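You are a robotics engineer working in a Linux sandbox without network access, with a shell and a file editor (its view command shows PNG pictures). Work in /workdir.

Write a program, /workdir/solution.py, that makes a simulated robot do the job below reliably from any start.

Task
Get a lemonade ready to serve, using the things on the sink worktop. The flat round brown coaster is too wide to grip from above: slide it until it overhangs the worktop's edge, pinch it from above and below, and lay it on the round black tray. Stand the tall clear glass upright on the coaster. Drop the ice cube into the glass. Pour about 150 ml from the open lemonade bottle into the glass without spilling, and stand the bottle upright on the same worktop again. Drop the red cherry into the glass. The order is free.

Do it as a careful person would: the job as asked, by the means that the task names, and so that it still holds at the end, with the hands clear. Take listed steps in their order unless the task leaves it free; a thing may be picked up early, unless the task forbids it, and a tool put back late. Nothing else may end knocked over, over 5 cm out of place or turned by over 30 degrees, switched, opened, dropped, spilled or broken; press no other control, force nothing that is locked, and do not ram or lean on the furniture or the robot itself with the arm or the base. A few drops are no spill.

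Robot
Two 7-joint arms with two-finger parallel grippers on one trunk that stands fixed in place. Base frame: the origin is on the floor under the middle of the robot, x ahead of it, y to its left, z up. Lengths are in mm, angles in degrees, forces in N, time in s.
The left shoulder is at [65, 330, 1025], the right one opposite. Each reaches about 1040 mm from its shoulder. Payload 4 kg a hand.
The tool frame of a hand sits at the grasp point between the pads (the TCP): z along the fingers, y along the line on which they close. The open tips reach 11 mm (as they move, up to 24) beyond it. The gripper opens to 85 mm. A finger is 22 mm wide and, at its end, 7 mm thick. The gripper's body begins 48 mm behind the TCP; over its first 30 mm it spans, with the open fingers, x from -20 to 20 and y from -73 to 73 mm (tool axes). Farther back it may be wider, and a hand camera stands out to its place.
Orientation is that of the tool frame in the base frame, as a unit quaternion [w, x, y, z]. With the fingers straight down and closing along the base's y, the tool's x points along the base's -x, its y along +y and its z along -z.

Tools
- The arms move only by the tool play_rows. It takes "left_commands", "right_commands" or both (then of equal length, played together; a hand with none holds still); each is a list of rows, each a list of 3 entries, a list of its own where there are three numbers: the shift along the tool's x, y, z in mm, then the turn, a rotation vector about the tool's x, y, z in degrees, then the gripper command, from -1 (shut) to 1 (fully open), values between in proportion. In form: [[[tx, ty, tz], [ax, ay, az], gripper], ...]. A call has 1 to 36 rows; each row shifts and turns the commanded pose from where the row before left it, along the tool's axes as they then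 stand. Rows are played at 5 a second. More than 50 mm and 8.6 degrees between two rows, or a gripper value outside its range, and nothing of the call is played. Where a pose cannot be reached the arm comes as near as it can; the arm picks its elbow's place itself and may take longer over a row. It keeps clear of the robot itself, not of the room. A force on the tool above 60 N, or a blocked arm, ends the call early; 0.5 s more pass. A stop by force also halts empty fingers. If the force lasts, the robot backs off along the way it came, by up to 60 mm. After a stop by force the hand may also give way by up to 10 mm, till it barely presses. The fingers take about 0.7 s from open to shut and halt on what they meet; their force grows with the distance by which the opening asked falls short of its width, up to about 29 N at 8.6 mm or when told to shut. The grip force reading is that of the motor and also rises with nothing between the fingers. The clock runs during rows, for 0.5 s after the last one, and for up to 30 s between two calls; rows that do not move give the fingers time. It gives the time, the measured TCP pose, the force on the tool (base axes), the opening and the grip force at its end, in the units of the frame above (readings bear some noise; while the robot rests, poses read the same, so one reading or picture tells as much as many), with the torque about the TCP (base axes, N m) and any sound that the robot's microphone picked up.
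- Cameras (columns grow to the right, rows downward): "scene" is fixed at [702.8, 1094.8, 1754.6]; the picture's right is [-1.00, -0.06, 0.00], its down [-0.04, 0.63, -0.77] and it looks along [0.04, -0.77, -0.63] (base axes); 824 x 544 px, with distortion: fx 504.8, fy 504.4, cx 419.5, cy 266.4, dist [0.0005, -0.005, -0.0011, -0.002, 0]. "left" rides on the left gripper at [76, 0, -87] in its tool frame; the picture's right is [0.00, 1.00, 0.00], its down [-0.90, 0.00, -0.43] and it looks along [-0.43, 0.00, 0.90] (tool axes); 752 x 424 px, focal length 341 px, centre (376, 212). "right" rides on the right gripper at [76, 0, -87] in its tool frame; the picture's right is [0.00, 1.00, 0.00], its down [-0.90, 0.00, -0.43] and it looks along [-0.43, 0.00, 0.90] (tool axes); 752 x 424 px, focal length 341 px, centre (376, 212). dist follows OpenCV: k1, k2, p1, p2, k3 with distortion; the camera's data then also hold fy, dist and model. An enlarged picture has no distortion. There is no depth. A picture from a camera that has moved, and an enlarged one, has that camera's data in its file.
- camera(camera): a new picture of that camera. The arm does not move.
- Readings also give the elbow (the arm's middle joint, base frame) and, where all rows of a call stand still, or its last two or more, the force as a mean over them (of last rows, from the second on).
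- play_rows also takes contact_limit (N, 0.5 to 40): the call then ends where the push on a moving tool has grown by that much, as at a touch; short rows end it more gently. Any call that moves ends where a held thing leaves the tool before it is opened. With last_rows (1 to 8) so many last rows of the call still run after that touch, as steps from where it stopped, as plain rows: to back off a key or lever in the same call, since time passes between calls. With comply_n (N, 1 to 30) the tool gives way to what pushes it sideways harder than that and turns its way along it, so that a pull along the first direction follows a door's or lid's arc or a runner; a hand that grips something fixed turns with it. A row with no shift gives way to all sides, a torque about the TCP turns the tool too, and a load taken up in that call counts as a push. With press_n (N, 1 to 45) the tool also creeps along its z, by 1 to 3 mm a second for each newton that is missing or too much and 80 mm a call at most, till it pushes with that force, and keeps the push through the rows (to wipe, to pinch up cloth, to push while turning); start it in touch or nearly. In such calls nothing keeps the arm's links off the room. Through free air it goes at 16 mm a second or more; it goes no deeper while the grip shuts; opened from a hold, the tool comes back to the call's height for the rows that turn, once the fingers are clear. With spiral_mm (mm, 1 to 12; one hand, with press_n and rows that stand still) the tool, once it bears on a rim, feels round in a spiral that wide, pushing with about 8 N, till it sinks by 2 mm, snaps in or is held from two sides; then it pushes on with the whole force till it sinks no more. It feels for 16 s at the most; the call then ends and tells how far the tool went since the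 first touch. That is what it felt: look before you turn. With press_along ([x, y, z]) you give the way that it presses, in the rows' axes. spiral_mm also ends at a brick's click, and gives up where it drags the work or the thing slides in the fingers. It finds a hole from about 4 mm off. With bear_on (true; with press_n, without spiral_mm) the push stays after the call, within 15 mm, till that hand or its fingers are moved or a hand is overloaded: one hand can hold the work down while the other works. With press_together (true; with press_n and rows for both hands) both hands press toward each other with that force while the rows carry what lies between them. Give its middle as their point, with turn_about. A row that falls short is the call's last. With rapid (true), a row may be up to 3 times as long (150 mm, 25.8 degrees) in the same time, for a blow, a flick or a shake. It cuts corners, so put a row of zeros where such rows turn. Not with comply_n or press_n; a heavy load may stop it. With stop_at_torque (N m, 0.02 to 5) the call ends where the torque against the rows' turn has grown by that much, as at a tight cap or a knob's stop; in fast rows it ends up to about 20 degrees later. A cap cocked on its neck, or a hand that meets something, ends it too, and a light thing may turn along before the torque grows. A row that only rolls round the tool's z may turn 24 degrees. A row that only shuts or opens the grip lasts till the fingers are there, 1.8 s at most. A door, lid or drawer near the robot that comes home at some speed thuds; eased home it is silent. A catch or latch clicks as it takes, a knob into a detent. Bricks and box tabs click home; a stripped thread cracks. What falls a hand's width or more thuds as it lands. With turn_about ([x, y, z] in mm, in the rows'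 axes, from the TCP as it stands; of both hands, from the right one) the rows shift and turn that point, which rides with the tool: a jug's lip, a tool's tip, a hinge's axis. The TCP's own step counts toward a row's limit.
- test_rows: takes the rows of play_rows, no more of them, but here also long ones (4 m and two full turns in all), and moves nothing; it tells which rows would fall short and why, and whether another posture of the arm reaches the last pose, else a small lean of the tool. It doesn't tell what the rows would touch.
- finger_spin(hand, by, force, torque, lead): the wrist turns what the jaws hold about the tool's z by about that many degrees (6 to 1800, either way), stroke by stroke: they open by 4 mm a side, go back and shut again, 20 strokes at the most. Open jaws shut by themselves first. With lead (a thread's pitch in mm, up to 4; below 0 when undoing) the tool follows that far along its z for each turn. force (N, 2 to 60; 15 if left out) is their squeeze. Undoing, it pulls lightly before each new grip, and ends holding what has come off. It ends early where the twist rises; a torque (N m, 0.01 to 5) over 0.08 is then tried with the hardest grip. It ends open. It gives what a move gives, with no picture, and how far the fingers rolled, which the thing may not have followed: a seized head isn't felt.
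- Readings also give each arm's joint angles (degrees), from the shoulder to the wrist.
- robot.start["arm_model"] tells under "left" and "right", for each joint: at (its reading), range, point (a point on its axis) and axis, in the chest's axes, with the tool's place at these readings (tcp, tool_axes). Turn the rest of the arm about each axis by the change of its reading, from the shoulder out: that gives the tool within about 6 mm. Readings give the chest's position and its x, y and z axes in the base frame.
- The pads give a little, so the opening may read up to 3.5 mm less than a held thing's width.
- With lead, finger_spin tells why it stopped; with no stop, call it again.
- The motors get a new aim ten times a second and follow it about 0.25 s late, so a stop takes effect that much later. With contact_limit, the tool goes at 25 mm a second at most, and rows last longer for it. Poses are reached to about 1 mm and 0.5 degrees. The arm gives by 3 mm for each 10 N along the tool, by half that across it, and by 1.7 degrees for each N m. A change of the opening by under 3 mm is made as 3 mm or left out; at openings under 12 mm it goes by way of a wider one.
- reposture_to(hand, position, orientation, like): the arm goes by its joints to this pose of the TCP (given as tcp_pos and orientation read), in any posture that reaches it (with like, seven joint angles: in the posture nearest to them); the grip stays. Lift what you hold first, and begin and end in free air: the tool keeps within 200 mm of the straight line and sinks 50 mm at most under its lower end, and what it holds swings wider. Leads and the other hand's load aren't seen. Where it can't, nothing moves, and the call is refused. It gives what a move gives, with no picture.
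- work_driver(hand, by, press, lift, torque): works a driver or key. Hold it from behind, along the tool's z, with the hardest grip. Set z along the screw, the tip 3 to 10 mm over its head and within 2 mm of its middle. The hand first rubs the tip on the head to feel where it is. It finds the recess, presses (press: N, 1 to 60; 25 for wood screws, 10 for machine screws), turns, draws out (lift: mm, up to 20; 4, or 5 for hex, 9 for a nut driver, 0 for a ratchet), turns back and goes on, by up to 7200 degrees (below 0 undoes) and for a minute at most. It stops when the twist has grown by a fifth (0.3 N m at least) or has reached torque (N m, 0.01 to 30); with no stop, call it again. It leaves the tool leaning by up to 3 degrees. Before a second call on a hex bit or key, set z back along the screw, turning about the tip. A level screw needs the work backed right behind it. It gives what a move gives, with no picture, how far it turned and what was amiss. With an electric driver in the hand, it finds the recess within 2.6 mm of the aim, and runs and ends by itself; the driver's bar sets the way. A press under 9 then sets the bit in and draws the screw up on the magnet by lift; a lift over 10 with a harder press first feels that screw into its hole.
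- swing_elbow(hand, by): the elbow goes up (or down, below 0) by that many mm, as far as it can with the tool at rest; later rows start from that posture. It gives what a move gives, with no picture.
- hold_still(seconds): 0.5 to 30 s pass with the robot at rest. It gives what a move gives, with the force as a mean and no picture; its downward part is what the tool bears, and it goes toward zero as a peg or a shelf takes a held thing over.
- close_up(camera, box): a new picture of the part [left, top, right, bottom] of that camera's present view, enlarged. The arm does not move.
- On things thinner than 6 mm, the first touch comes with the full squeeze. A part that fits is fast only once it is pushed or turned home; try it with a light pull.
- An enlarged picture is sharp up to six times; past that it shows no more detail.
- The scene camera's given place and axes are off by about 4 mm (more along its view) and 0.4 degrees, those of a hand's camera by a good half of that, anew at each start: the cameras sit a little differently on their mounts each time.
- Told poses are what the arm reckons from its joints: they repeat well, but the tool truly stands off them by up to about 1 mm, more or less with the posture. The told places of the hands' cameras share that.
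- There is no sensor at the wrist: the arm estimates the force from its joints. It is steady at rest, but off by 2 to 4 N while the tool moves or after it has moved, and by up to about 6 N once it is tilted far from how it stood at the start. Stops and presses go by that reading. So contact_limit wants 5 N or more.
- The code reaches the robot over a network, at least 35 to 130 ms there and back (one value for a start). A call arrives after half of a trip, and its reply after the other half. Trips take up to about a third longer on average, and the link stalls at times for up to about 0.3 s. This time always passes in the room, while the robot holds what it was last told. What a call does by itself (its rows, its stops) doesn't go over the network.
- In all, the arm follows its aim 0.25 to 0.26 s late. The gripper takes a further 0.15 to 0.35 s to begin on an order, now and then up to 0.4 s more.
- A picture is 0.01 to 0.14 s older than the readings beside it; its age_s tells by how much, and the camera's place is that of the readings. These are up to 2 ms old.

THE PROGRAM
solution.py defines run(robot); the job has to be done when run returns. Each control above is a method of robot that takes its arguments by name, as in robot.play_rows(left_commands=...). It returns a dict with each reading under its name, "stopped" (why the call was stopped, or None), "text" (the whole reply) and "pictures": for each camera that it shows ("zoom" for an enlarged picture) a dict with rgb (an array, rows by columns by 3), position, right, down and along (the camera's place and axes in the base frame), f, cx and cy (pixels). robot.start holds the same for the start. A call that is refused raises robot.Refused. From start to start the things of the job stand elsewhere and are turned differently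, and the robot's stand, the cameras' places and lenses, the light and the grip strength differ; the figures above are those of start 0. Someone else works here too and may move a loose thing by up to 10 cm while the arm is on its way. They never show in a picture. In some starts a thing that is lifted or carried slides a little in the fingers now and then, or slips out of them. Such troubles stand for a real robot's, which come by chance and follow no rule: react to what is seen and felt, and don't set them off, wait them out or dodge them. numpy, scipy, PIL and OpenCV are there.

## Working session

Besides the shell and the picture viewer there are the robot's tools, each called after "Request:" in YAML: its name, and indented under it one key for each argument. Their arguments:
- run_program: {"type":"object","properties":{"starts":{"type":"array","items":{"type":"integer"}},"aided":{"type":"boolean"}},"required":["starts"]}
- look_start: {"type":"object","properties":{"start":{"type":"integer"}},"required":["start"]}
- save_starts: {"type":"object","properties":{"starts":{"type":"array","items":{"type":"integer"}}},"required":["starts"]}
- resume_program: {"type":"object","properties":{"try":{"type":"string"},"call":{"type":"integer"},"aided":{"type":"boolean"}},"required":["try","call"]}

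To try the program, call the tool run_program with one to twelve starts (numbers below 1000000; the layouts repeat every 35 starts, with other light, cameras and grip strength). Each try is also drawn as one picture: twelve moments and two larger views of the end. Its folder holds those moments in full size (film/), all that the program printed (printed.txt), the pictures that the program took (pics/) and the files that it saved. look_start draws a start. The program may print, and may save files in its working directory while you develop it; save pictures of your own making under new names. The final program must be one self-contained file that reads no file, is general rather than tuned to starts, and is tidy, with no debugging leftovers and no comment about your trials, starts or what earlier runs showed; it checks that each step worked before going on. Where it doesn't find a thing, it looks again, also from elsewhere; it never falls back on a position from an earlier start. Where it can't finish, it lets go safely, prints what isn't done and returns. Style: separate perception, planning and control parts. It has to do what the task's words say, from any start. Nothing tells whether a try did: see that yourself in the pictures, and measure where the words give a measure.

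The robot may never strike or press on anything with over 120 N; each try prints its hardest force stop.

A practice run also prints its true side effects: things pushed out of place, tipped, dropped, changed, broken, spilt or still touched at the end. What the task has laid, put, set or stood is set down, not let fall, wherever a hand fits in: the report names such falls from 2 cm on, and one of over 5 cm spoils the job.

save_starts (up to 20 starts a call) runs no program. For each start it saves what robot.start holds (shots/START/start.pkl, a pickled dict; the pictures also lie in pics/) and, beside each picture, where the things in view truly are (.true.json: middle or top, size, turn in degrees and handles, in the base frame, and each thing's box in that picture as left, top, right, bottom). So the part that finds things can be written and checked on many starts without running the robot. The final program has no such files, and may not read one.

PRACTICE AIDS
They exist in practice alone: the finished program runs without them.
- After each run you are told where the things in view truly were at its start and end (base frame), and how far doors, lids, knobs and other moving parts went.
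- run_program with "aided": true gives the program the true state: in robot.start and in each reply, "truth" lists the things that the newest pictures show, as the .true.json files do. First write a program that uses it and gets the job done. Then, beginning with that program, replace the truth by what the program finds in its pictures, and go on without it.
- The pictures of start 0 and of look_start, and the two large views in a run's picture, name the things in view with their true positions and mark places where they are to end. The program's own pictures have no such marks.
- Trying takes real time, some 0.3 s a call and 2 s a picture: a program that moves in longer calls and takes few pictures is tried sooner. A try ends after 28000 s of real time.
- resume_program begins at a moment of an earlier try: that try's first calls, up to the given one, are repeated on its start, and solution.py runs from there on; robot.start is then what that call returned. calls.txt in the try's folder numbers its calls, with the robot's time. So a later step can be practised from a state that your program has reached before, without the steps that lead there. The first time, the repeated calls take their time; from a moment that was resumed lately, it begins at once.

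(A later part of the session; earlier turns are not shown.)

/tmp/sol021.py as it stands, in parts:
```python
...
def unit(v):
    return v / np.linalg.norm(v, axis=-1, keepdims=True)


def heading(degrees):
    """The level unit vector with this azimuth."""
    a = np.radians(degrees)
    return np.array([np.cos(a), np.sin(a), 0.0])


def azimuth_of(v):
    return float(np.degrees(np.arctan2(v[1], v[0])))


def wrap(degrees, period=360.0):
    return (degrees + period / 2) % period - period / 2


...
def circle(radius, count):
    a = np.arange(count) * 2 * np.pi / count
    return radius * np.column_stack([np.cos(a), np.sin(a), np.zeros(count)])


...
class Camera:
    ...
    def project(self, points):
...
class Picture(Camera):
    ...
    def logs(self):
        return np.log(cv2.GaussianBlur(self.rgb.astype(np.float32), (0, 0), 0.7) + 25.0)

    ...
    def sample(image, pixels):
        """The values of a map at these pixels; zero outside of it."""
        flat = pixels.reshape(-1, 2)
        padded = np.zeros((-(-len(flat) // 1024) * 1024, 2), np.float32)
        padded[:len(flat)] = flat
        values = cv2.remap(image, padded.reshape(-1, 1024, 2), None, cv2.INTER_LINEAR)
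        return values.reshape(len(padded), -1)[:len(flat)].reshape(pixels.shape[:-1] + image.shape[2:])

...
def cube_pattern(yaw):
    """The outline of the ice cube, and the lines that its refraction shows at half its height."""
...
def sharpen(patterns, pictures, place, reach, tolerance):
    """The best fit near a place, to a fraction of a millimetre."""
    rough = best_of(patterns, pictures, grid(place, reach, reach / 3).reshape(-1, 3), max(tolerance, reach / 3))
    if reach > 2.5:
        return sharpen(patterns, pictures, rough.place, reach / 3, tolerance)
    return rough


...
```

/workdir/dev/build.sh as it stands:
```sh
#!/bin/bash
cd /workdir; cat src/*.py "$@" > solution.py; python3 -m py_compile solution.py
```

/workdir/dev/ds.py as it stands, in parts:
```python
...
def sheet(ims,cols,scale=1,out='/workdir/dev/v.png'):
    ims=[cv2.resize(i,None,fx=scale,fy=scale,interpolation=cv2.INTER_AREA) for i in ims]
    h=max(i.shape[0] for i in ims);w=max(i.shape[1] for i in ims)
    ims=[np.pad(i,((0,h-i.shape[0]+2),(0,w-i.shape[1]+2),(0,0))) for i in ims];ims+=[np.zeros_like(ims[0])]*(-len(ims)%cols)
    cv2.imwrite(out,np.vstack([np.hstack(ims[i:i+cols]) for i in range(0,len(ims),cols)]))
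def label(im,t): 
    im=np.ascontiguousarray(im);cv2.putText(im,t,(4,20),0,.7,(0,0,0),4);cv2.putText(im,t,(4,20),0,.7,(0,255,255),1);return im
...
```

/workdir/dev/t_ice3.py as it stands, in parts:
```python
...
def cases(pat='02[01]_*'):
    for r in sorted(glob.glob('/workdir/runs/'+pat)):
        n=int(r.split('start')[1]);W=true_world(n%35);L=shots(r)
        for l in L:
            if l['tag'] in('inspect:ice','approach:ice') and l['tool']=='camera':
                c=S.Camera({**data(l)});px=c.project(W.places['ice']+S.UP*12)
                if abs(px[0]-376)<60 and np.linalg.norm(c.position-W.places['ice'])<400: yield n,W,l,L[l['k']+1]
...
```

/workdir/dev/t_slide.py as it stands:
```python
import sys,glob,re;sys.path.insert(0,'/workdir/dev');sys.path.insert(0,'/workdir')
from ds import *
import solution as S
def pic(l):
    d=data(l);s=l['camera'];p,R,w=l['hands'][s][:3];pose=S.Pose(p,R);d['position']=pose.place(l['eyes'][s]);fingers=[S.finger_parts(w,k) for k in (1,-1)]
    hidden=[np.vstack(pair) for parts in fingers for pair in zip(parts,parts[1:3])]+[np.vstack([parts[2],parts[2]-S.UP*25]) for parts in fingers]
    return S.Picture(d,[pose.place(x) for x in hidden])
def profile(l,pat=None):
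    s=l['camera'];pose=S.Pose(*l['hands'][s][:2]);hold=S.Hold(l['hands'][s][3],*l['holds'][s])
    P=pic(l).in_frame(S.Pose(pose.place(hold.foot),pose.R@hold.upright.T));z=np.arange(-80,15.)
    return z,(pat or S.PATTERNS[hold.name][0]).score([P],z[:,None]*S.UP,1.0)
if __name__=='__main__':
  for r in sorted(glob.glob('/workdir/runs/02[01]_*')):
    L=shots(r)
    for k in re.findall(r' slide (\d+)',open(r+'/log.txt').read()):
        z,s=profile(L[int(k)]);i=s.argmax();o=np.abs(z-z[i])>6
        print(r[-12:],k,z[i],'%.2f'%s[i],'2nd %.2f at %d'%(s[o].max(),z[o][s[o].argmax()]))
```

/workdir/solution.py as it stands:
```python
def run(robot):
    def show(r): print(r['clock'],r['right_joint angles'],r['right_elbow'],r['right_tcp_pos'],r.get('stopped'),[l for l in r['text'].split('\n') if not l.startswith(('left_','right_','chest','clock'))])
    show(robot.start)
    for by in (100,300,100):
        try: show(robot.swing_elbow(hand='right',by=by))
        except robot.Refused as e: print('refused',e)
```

View /workdir/dev/v.png

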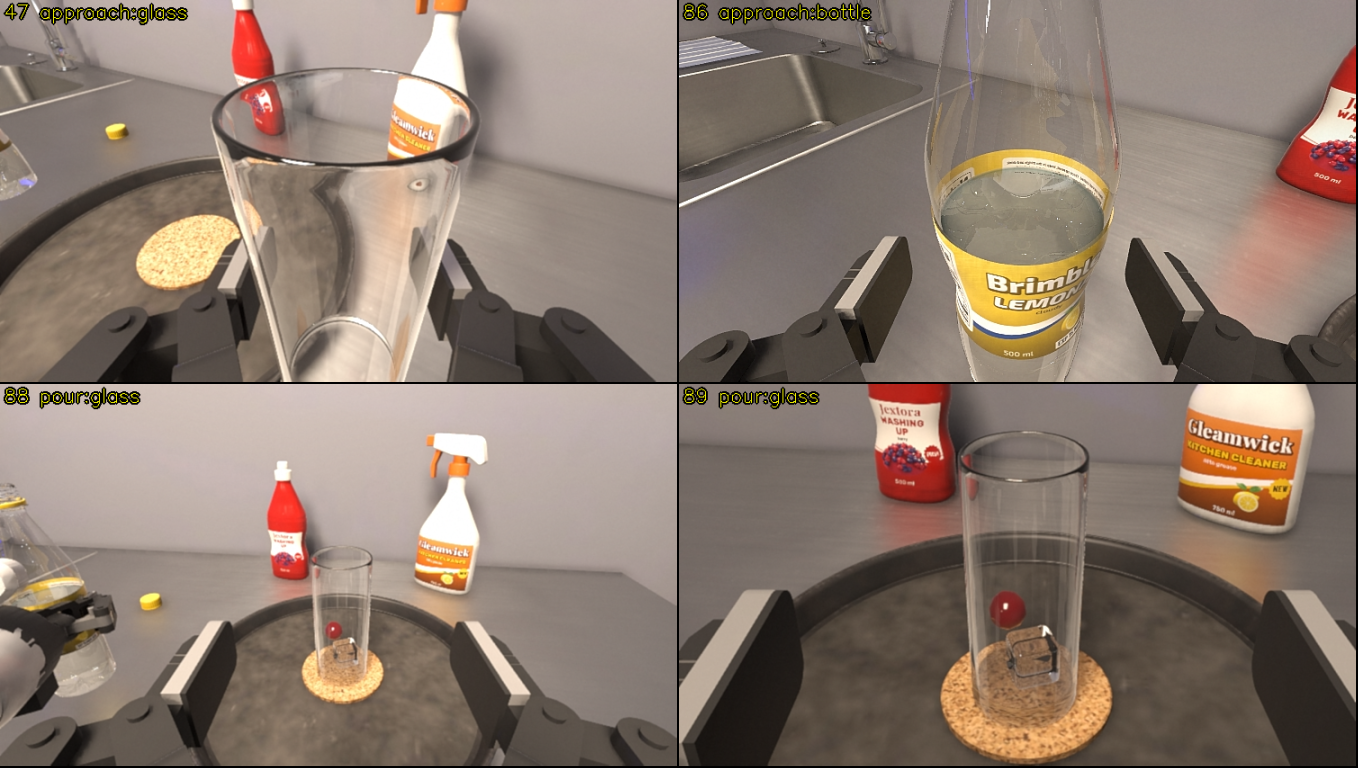

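```bash
cd /workdir && export OMP_NUM_THREADS=1 OPENBLAS_NUM_THREADS=1; dev/build.sh dev/log.py; python dev/t_ice3.py
```

```text
0 19 ins 0.60  full 0.54 e0.43 zoom 0.79 e0.65  el 50 d 289
10 19 ins 0.65  full 0.64 e0.41 zoom 0.78 e0.62  el 51 d 283
14 19 ins 0.44  full 0.51 e0.26 zoom 0.45 e0.21  el 49 d 295
14 21 ins 0.55  full 0.54 e0.32 zoom 0.67 e0.45  el 50 d 351
2 19 ins 0.64  full 0.62 e0.47 zoom 0.78 e0.62  el 51 d 289
21 19 ins 0.66  full 0.65 e0.48 zoom 0.79 e0.63  el 49 d 291
22 19 ins 0.67  full 0.65 e0.44 zoom 0.83 e0.68  el 50 d 289
26 71 ins 0.45  full 0.47 e0.24 zoom 0.51 e0.26  el 50 d 293
26 73 ins 0.55  full 0.46 e0.32 zoom 0.76 e0.63  el 49 d 298
30 19 ins 0.55  full 0.56 e0.33 zoom 0.64 e0.42  el 50 d 291
4 19 ins 0.40  full 0.45 e0.25 zoom 0.43 e0.18  el 49 d 302
4 21 ins 0.27  full 0.22 e0.17 zoom 0.37 e0.18  el 49 d 298
4 54 app 0.35  full 0.25 e0.14 zoom 0.53 e0.29  el 54 d 275
4 56 app 0.35  full 0.27 e0.13 zoom 0.50 e0.26  el 54 d 205
6 19 ins 0.45  full 0.51 e0.26 zoom 0.49 e0.24  el 49 d 292
6 21 ins 0.53  full 0.52 e0.31 zoom 0.64 e0.41  el 49 d 291
106 19 ins 0.48  full 0.49 e0.24 zoom 0.56 e0.32  el 49 d 293
106 21 ins 0.46  full 0.44 e0.20 zoom 0.56 e0.31  el 49 d 294
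108 19 ins 0.51  full 0.51 e0.28 zoom 0.60 e0.37  el 49 d 292
108 21 ins 0.59  full 0.56 e0.39 zoom 0.74 e0.58  el 49 d 293
109 19 ins 0.33  full 0.29 e0.19 zoom 0.43 e0.21  el 49 d 292
109 21 ins 0.40  full 0.40 e0.21 zoom 0.47 e0.23  el 50 d 283
109 54 app 0.38  full 0.25 e0.27 zoom 0.59 e0.35  el 56 d 261
109 56 app 0.46  full 0.34 e0.37 zoom 0.67 e0.48  el 54 d 196
110 25 ins 0.53  full 0.50 e0.26 zoom 0.66 e0.44  el 50 d 284
110 27 ins 0.47  full 0.44 e0.20 zoom 0.59 e0.35  el 50 d 283
112 19 ins 0.21  full 0.17 e0.13 zoom 0.28 e0.12  el 48 d 355
112 21 ins 0.42  full 0.48 e0.25 zoom 0.44 e0.19  el 49 d 292
112 23 ins 0.43  full 0.47 e0.25 zoom 0.46 e0.22  el 49 d 293
112 59 ins 0.19  full 0.00 e0.18 zoom 0.41 e0.26  el 48 d 354
112 61 ins 0.39  full 0.44 e0.21 zoom 0.43 e0.18  el 49 d 293
112 63 ins 0.42  full 0.49 e0.26 zoom 0.44 e0.20  el 49 d 293
112 128 ins 0.30  full 0.14 e0.27 zoom 0.53 e0.35  el 49 d 348
112 130 ins 0.40  full 0.42 e0.19 zoom 0.46 e0.22  el 49 d 292
112 132 ins 0.43  full 0.48 e0.25 zoom 0.46 e0.21  el 50 d 290
113 19 ins 0.50  full 0.46 e0.26 zoom 0.64 e0.41  el 48 d 302
113 21 ins 0.41  full 0.42 e0.23 zoom 0.49 e0.25  el 49 d 297
113 58 app 0.00  full 0.00 e-0.07 zoom 0.00 e-0.01  el 58 d 264
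113 60 ins 0.00  full 0.00 e-0.04 zoom 0.00 e-0.01  el 51 d 286
113 62 ins 0.00  full 0.00 e-0.01 zoom 0.00 e0.00  el 39 d 354
113 64 app 0.00  full 0.00 e-0.01 zoom 0.00 e0.00  el 42 d 329
114 19 ins 0.49  full 0.49 e0.25 zoom 0.59 e0.34  el 50 d 294
114 21 ins 0.44  full 0.43 e0.18 zoom 0.54 e0.29  el 49 d 295
116 17 ins 0.40  full 0.33 e0.12 zoom 0.56 e0.32  el 49 d 290
116 19 ins 0.56  full 0.48 e0.37 zoom 0.75 e0.59  el 49 d 290
116 52 app 0.50  full 0.38 e0.26 zoom 0.71 e0.54  el 55 d 266
117 19 ins 0.60  full 0.61 e0.40 zoom 0.70 e0.49  el 49 d 293
118 19 ins 0.68  full 0.74 e0.58 zoom 0.75 e0.56  el 49 d 291
120 19 ins 0.59  full 0.53 e0.31 zoom 0.78 e0.61  el 50 d 295
120 21 ins 0.00  full 0.00 e0.07 zoom 0.00 e0.10  el 50 d 301
120 23 ins 0.61  full 0.54 e0.37 zoom 0.80 e0.65  el 48 d 299
131 19 ins 0.45  full 0.42 e0.18 zoom 0.58 e0.34  el 49 d 290
131 21 ins 0.55  full 0.42 e0.31 zoom 0.79 e0.67  el 50 d 297
```

View /workdir/dev/v.png

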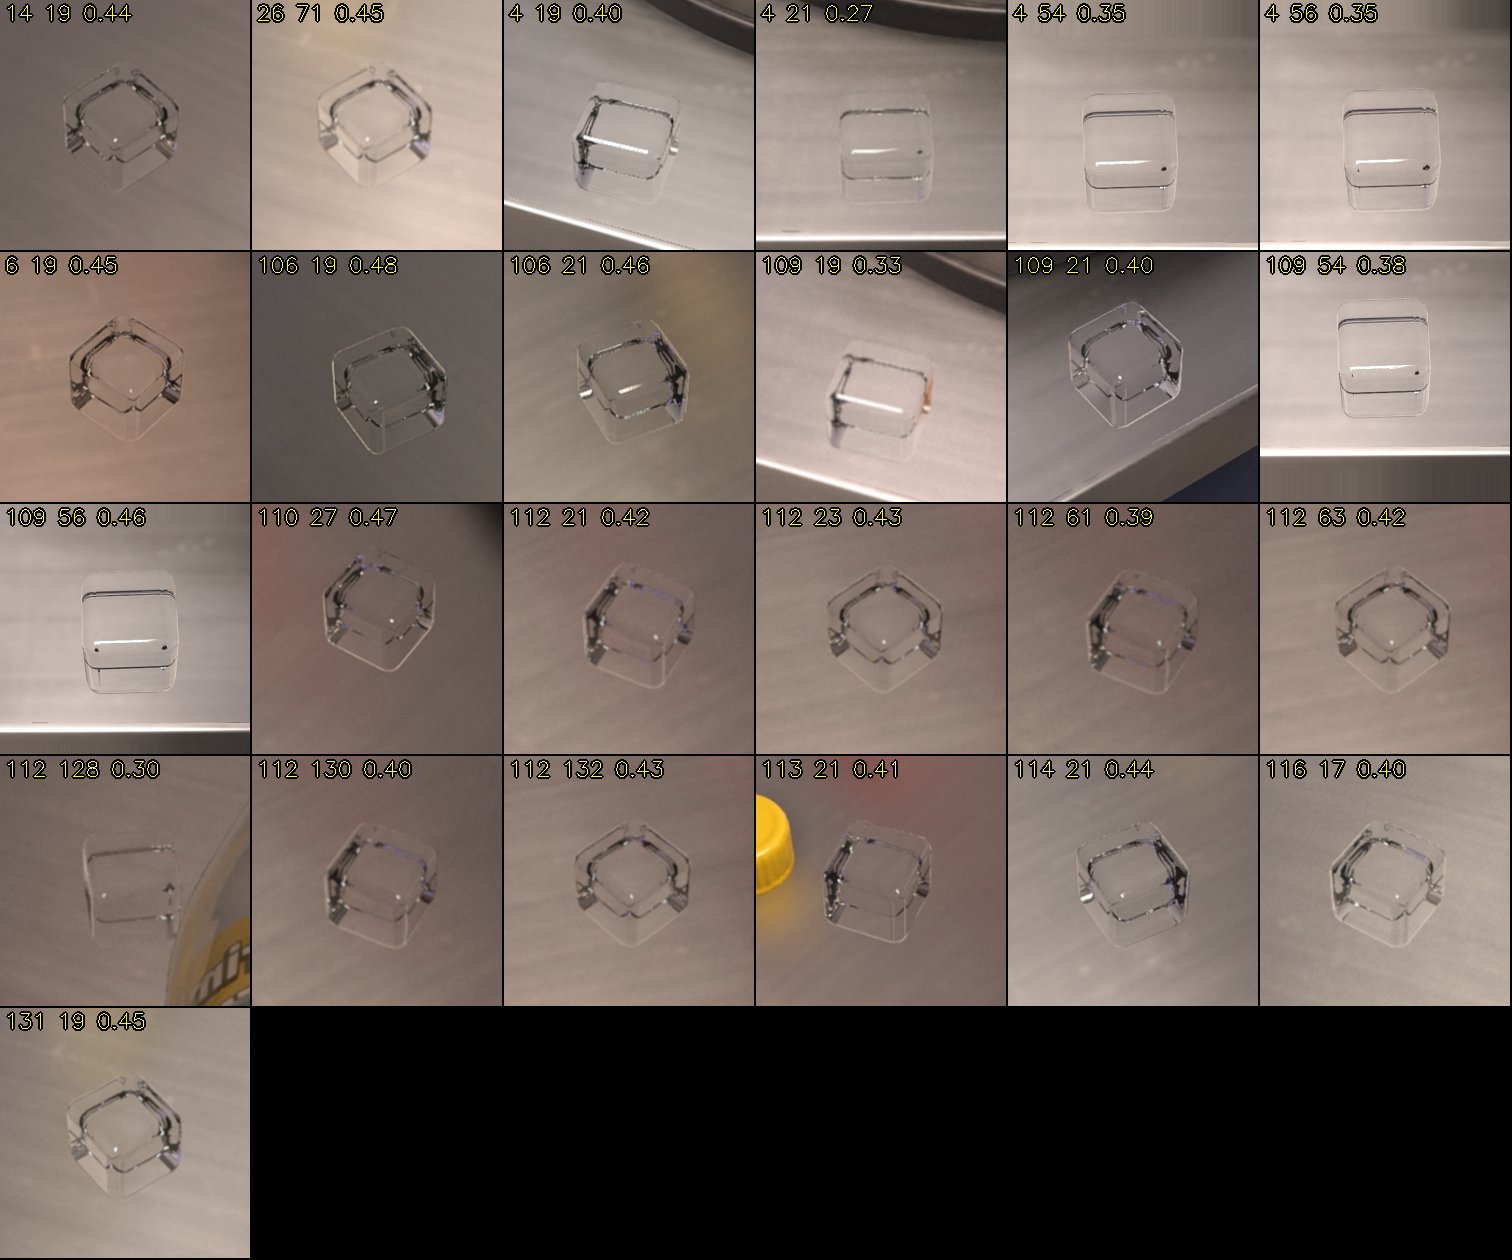

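```bash
cd /workdir && export OMP_NUM_THREADS=1 OPENBLAS_NUM_THREADS=1; cat > dev/t_ice4.py <<'E'
import sys;sys.path.insert(0,'/workdir/dev')
from t_ice3 import *
# rectified, camera-facing edge fields by relative yaw
B={}
g=np.arange(-30,30,.25);U,V=np.meshgrid(g,g)
for n,W,a,b in cases('0[12][012]_*'):
    try: P=pic(b)
    except Exception: continue
    yaw=W.ice_yaw;pat=S.cube_pattern(yaw);f=S.sharpen([pat],[P],W.places['ice'],6.,1.5)
    if f.score<.35: continue
    d=P.position-f.place;rel=S.wrap(S.azimuth_of(d)-yaw,90);t=S.unit(d*[1,1,0]);s=np.cross(S.UP,t)*(1 if rel>0 else -1)
    pts=f.place+S.UP*12+V[...,None]*t+U[...,None]*s;px=P.project(pts)
    lg=P.sample(P.logs(),px).mean(2);lg-=cv2.GaussianBlur(lg,(0,0),20);e=np.linalg.norm(P.sample(P.edge_maps[1],px/2),axis=2)
    B.setdefault(int(min(abs(rel),44.9)//9),[]).append((lg/lg.std(),e))
ims=[]
for k in (0,1):
  for b in sorted(B):
    m=np.mean([x[k] for x in B[b]],0);m=(m*30+128) if k==0 else m*400
    im=cv2.resize(cv2.cvtColor(np.clip(m,0,255).astype(np.uint8),8),None,fx=1.3,fy=1.3)
    rel=b*9+4.5
    for q in range(0,360,90):
        o=S.heading(q-rel);al=S.heading(q-rel+90)
        for h,c in((23,(255,0,0)),(12.5,(0,0,255)),(1,(0,255,0))):
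            for u in (-6,0,6):
                p=12.7*o+u*al;x=p[1];y=p[0]-(h-12)/np.tan(np.radians(50));cv2.circle(im,(int((x+30)*5.2),int((y+30)*5.2)),1,c,-1)
    ims.append(label(im,'%d n%d'%(b*9,len(B[b]))))
sheet(ims,5)
E
python dev/t_ice4.py
```

```text
Traceback (most recent call last):
  File "/workdir/dev/t_ice4.py", line 6, in <module>
    for n,W,a,b in cases('0[12][012]_*'):
                   ~~~~~^^^^^^^^^^^^^^^^
  File "/workdir/dev/t_ice3.py", line 6, in cases
    n=int(r.split('start')[1]);W=true_world(n%35);L=shots(r)
                                                    ~~~~~^^^
  File "/workdir/dev/ds.py", line 5, in shots
    L=pickle.load(open(d+'/log.pkl','rb'));F=[f for f in sorted(glob.glob(d+'/pics/*.png'),key=lambda f:int(f.split('/')[-1].split('_')[0])) if not f.split('/')[-1].startswith('000_')]
                  ~~~~^^^^^^^^^^^^^^^^^^^
FileNotFoundError: [Errno 2] No such file or directory: '/workdir/runs/010_start0/log.pkl'
```

View /workdir/dev/v.png

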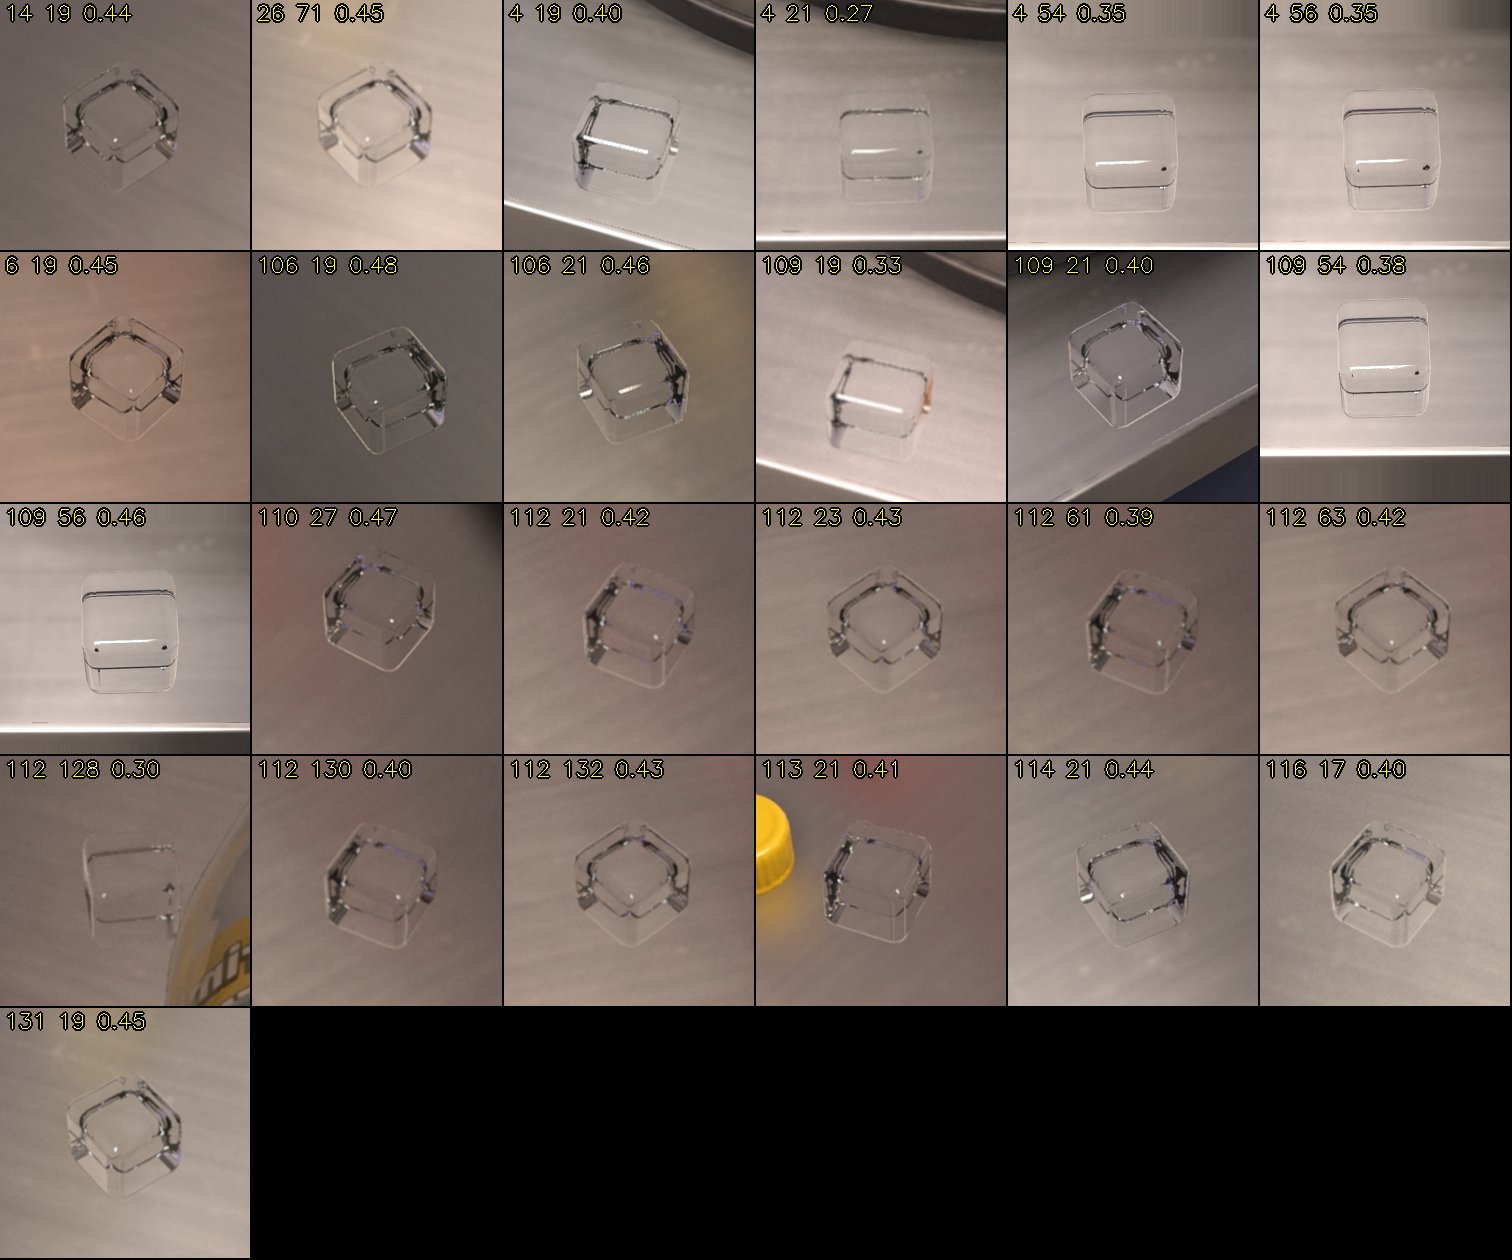

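```bash
cd /workdir && export OMP_NUM_THREADS=1 OPENBLAS_NUM_THREADS=1; sed -i "s/        n=int(r.split('start')\[1\]);W=true_world(n%35);L=shots(r)/        try: n=int(r.split('start')[1]);W=true_world(n%35);L=shots(r)\n        except Exception: continue/" dev/t_ice3.py; python dev/t_ice4.py && echo done
```

```text
done
```

View /workdir/dev/v.png

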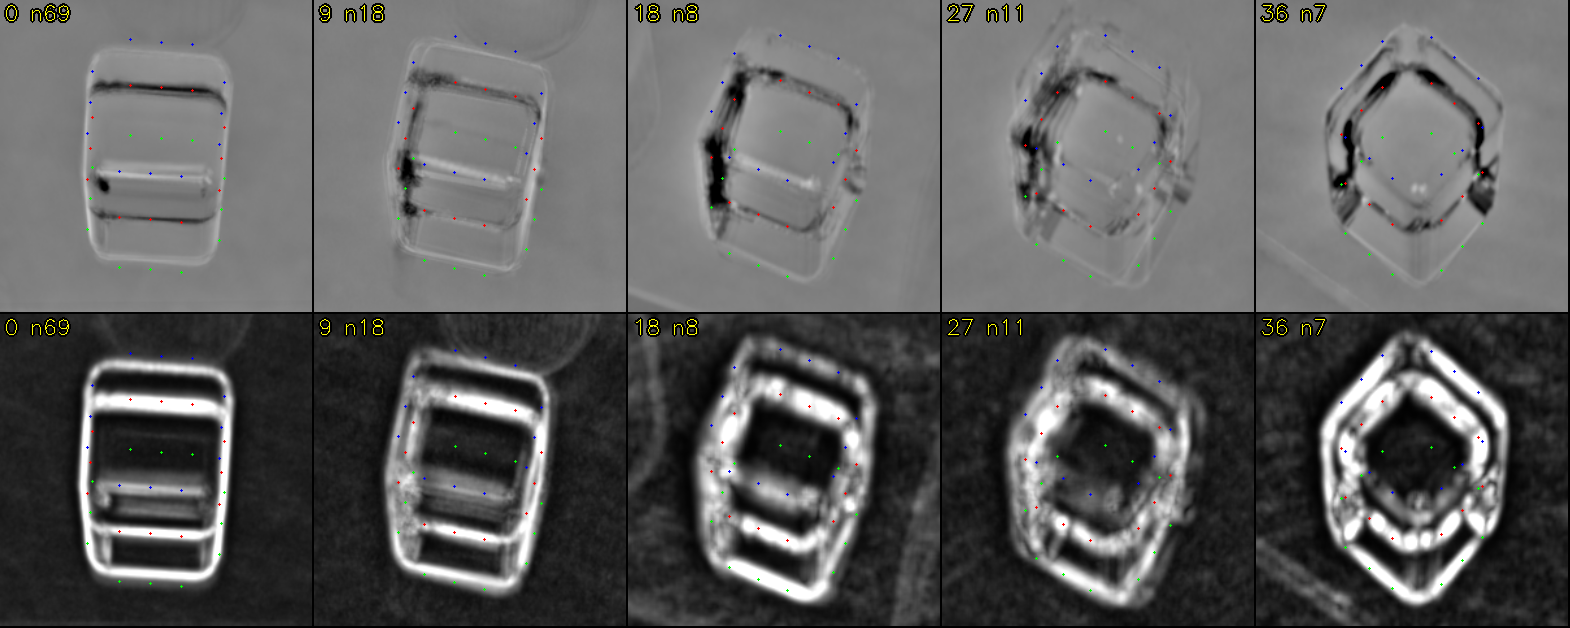

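```bash
cd /workdir && wc -l src/*.py && cat src/00_head.py src/05_things.py src/10_geometry.py src/15_world.py
```

```text
    19 src/00_head.py
    15 src/05_things.py
   108 src/10_geometry.py
   183 src/15_world.py
   122 src/20_picture.py
   130 src/22_patterns.py
   184 src/24_find.py
    55 src/26_pour_sight.py
   100 src/30_arm.py
   147 src/32_judge.py
   319 src/34_moves.py
    99 src/36_planner.py
   161 src/40_control.py
    86 src/50_job.py
    93 src/52_look.py
    65 src/53_pouring.py
   172 src/54_steps.py
   120 src/56_pour.py
  2178 total
"""Get a lemonade ready to serve: coaster on the tray, glass on the coaster, ice, cherry, 150 ml.

The file has four parts. Geometry and the model of the room come first. Perception finds the
things in pictures. Planning chooses a hand and its poses, and moves nothing. Control drives the
robot, and the job at the end puts the steps together and checks each of them.
"""
import copy
import itertools
import math
import random
from contextlib import suppress
from dataclasses import dataclass, field, replace
from functools import cached_property, lru_cache

import cv2
import numpy as np
from scipy import ndimage
from scipy.spatial import cKDTree
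from scipy.spatial.transform import Rotation

# Sizes of the things, in mm.
WORKTOP_HEIGHT, WORKTOP_DEPTH = 910.0, 610.0
TRAY_RADIUS, TRAY_RIM, TRAY_FLOOR = 175.0, 24.0, 4.0
COASTER_RADIUS, COASTER_THICKNESS = 50.0, 6.0
GLASS_RADIUS, GLASS_HEIGHT, GLASS_FLOOR = 32.0, 150.0, 14.0
GLASS_BORE = (27.5, 29.5)    # inner radius at the floor and at the rim
BOTTLE_RADIUS, BOTTLE_HEIGHT, MOUTH_RADIUS = 33.0, 232.0, 12.5
ICE_SIDE, ICE_HEIGHT = 26.0, 24.0
CHERRY_RADIUS = 10.0
WIDTHS = {"coaster": COASTER_THICKNESS, "glass": 2 * GLASS_RADIUS, "bottle": 2 * BOTTLE_RADIUS, "ice": ICE_SIDE,
          "cherry": 2 * CHERRY_RADIUS}
MASSES = {"glass": 0.3, "bottle": 0.55}      # kg
SERVING = 150.0                              # ml
DISPLACES = {"ice": 15.0, "cherry": 4.0}     # ml


# ======================================================================
# Geometry
# ======================================================================

UP = np.array([0.0, 0.0, 1.0])


def vec(xy, z):
    return np.array([xy[0], xy[1], z], float)


def unit(v):
    return v / np.linalg.norm(v, axis=-1, keepdims=True)


def heading(degrees):
    """The level unit vector with this azimuth."""
    a = np.radians(degrees)
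    return np.array([np.cos(a), np.sin(a), 0.0])


def azimuth_of(v):
    return float(np.degrees(np.arctan2(v[1], v[0])))


def wrap(degrees, period=360.0):
    return (degrees + period / 2) % period - period / 2


def apart(a, b):
    """Level distance between two points."""
    return math.hypot(a[0] - b[0], a[1] - b[1])


def turn(axis, degrees):
    return cv2.Rodrigues(np.asarray(axis, float) * np.radians(degrees))[0]


def rotation_vector(R):
    """The axis of a rotation, as long as its angle in degrees."""
    return np.degrees(cv2.Rodrigues(R)[0][:, 0])


def aim(azimuth, pitch, roll=0.0):
    """Tool axes: fingers toward the azimuth, pitched down; camera on top at roll 0."""
    level, p = heading(azimuth), np.radians(pitch)
    z = level * np.cos(p) - UP * np.sin(p)
    x = level * np.sin(p) + UP * np.cos(p)
    return np.array([x, heading(azimuth - 90), z]).T @ turn(UP, roll)


def circle(radius, count):
    a = np.arange(count) * 2 * np.pi / count
    return radius * np.column_stack([np.cos(a), np.sin(a), np.zeros(count)])


def gap_to_cylinder(points, place, radius, height):
    """Distance of points from an upright cylinder; below zero inside it."""
    beside = np.sqrt((points[..., 0] - place[0]) ** 2 + (points[..., 1] - place[1]) ** 2) - radius
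    return np.maximum(beside, points[..., 2] - place[2] - height)


@dataclass
class Pose:
    p: np.ndarray
    R: np.ndarray

    def moved(self, shift):
        return Pose(self.p + shift, self.R)

    def backed(self, distance):
        return self.moved(-distance * self.R[:, 2])

    def at_height(self, z):
        return Pose(vec(self.p, z), self.R)

    def place(self, points):
        """Points in the tool frame, given in the base frame."""
        return self.p + np.asarray(points, float) @ self.R.T

    def local(self, points):
        return (np.asarray(points, float) - self.p) @ self.R

    def gap(self, other):
        """Distance in mm and angle in degrees to another pose."""
        return math.hypot(*(other.p - self.p)), math.hypot(*rotation_vector(self.R.T @ other.R))

    def toward(self, other, shares):
        """Poses at these shares of the straight way to another pose."""
        spin = rotation_vector(self.R.T @ other.R)
        return [Pose(self.p + s * (other.p - self.p), self.R @ turn(spin, s)) for s in shares]


def holding(point, at, R):
    """The pose with axes R that puts a point of the tool frame at a place."""
    return Pose(at - R @ point, R)


def sweep(poses, step, angle):
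    """The straight ways between the poses, cut into steps no longer and no wider than these."""
    passed = poses[:1]
    for a, b in zip(poses, poses[1:]):
        distance, degrees = a.gap(b)
        count = 1 + int(max(distance / step, degrees / angle))
        passed += a.toward(b, np.arange(1, count + 1) / count)
    return passed


# ======================================================================
# The room and the hand
# ======================================================================

SHAPES = {  # upright cylinders that enclose a thing: radius, height
    "tray": [(TRAY_RADIUS, TRAY_FLOOR)],
    "coaster": [(COASTER_RADIUS, COASTER_THICKNESS)],
    "glass": [(GLASS_RADIUS, GLASS_HEIGHT)],
    "bottle": [(BOTTLE_RADIUS, 165.0), (24.0, 195.0), (17.0, BOTTLE_HEIGHT)],
    "ice": [(17.0, ICE_HEIGHT)],
    "cherry": [(CHERRY_RADIUS + 1, 2 * CHERRY_RADIUS)],
    "cap": [(16.0, 16.0)],
}
BOTTLE_PROFILE = [(30, 0), (32, 10), (32, 45), (32, 80), (32, 120), (31, 145), (27, 165), (21, 185),
                  (16, 205), (16, 214), (MOUTH_RADIUS, BOTTLE_HEIGHT)]


@lru_cache
def body_points(name):
    """Points on the surface of an upright thing, from the middle of its foot."""
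    radius, height = SHAPES[name][0]
    profile = [(radius, z) for z in np.linspace(0, height, 2 + int(height // 50))]
    return np.vstack([circle(r, 16) + UP * z for r, z in (BOTTLE_PROFILE if name == "bottle" else profile)])


@dataclass
class Worktop:
    """The worktop: a point on its front edge, the azimuth into it, and its free ends along the edge."""
    origin: np.ndarray
    azimuth: float
    right_end: float = -620.0
    left_end: float = 620.0

    @property
    def height(self):
        return self.origin[2]

    def at(self, inward, leftward, above=0.0):
        return self.origin + inward * heading(self.azimuth) + leftward * heading(self.azimuth + 90) + above * UP

    def coordinates(self, points):
        offset = points - self.origin
        return offset @ heading(self.azimuth), offset @ heading(self.azimuth + 90)

    def surface(self, border):
        """Points all over the worktop, but for a border."""
        return np.array([self.at(inward, leftward) for inward in np.linspace(border, WORKTOP_DEPTH - border, 15)
                         for leftward in np.linspace(self.right_end + border, self.left_end - border, 30)])

    def margin(self, points):
        """How far points lie inside the worktop's outline."""
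        inward, leftward = self.coordinates(points)
        return np.minimum(np.minimum(inward, WORKTOP_DEPTH - inward),
                          np.minimum(leftward - self.right_end, self.left_end - leftward))


@dataclass
class World:
    """What is known of the room."""
    worktop: Worktop
    places: dict                                   # name -> middle of the thing's foot
    clutter: list = field(default_factory=list)    # (place, radius, height) of what else stands there
    ice_yaw: float = 0.0

    def with_place(self, name, place):
        """The same room with one thing elsewhere, or without it."""
        places = {**self.places, name: place}
        return replace(self, places={key: value for key, value in places.items() if value is not None})

    def with_move(self, name, place):
        """The same room with one thing elsewhere, and with it whatever it bears."""
        old, reach = self.places[name], SHAPES[name][0][0]
        return replace(self, places={key: at + place - old if at[2] > old[2] and apart(at, old) < reach else at
                                     for key, at in self.places.items()}).with_place(name, place)

    def rests_on(self, name, base, within):
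        return name in self.places and base in self.places and apart(self.places[name], self.places[base]) < within

    def set_down(self, name, points):
        """The points at the height at which this thing would stand there."""
        points = np.array(points, float)
        points[..., 2] = self.worktop.height
        for base, reach, rise in (("tray", TRAY_RADIUS - 10, TRAY_FLOOR),
                                  ("coaster", COASTER_RADIUS - 5, COASTER_THICKNESS),
                                  ("glass", GLASS_RADIUS - 5, GLASS_FLOOR)):
            if base == name:
                break
            if base in self.places:
                over = np.linalg.norm((points - self.places[base])[..., :2], axis=-1) < reach
                points[..., 2] = np.where(over, self.places[base][2] + rise, points[..., 2])
        return points

    def cylinders(self, but=()):
        """Place, radius and height of the cylinders that enclose the things."""
        return self.clutter + [(place, *shape) for name, place in self.places.items() if name not in but
                               for shape in SHAPES[name]]

    def bodies(self, but=()):
        """For each of those cylinders: points that enclose it with some room to spare."""
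        return [place + np.vstack([circle(radius + 7, 12) + UP * z for z in np.linspace(0, height + 4, 8)])
                for place, radius, height in self.cylinders(but)]

    def gap_to_room(self, points):
        """Distance of points from the worktop, the wall behind it and the tray's floor."""
        inward, _ = self.worktop.coordinates(points)
        gap = np.minimum(np.maximum(-inward, points[..., 2] - self.worktop.height), WORKTOP_DEPTH - 20 - inward)
        return np.minimum(gap, gap_to_cylinder(points, self.places["tray"], *SHAPES["tray"][0]))

    def gap_to_things(self, points, ignore=()):
        """Distance of points from the tray's rim and from the things that are not ignored."""
        tray = self.places["tray"]
        across = np.abs(gap_to_cylinder(points, tray, TRAY_RADIUS - 7, np.inf)) - 7
        gap = np.maximum(across, points[..., 2] - tray[2] - TRAY_RIM)
        for cylinder in self.cylinders(but=("tray", *ignore)):
            gap = np.minimum(gap, gap_to_cylinder(points, *cylinder))
        return gap


# The hand, in its tool frame.
OPEN, WRIST_LENGTH = 85.0, 310.0
EYE = np.array([76.0, 0.0, -87.0])
PAD_POINTS = 16


def fingertip(opening):
    """How far the fingers reach beyond the TCP: they swing forward as they shut."""
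    return float(np.sqrt(57.5 ** 2 - (opening / 2 - 5.7) ** 2) - 33.0)


def corners(xs, ys, zs):
    return np.array(list(itertools.product(xs, ys, zs)), float)


def finger_parts(opening, side):
    """Corners of a finger's pad, of its back and of its linkage."""
    half, tip = opening / 2, fingertip(opening)
    parts = (corners((-11, 11), (half, half + 7), (tip, tip - 20)),
             corners((-14, 14), (half + 14,), (tip - 22,)),
             corners((-14, 14), (half + 31,), (tip - 45,)),
             corners((-18, 18), (62 + 0.2 * half,), (-64 - 0.55 * half,)))
    return [part * [1, side, 1] for part in parts]


@lru_cache
def hand_points(opening):
    """Points on the surface of hand and wrist; the pads come first."""
    left, right = finger_parts(opening, 1), finger_parts(opening, -1)
    rings = [circle(radius, 12) + UP * z for radius, z in
             ((39, -85), (39, -120), (43, -155), (43, -190), (43, -225), (47, -260), (58, -WRIST_LENGTH))]
    fittings = [corners((-20, 0, 20), (-20, 0, 20), (-58,)), corners((64, 94), (-15, 15), (-76, -108)),
                corners((-62,), (-16, 16), (-72, -110)), corners((60, 85), (-45, 0, 45), (-140, -165))]
    return np.vstack([left[0], right[0], *left[1:], *right[1:], *rings, *fittings])


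@dataclass
class Hold:
    """A thing in the fingers."""
    name: str
    foot: np.ndarray      # middle of its foot, in the tool frame
    upright: np.ndarray   # the tool's axes when it was taken

    @classmethod
    def of(cls, name, place, pose):
        return cls(name, pose.local(place), pose.R)

    def point(self, offset):
        """In the tool frame: the point of the thing that lay at this offset from its foot."""
        return self.foot + offset @ self.upright

    @cached_property
    def points(self):
        return self.point(body_points(self.name))

    @property
    def azimuth(self):
        """Where the hand pointed when it took the thing."""
        return azimuth_of(self.upright[:, 2])

    def level(self, azimuth):
        """Tool axes that keep the thing upright while the hand points toward this azimuth."""
        return turn(UP, azimuth - self.azimuth) @ self.upright
```

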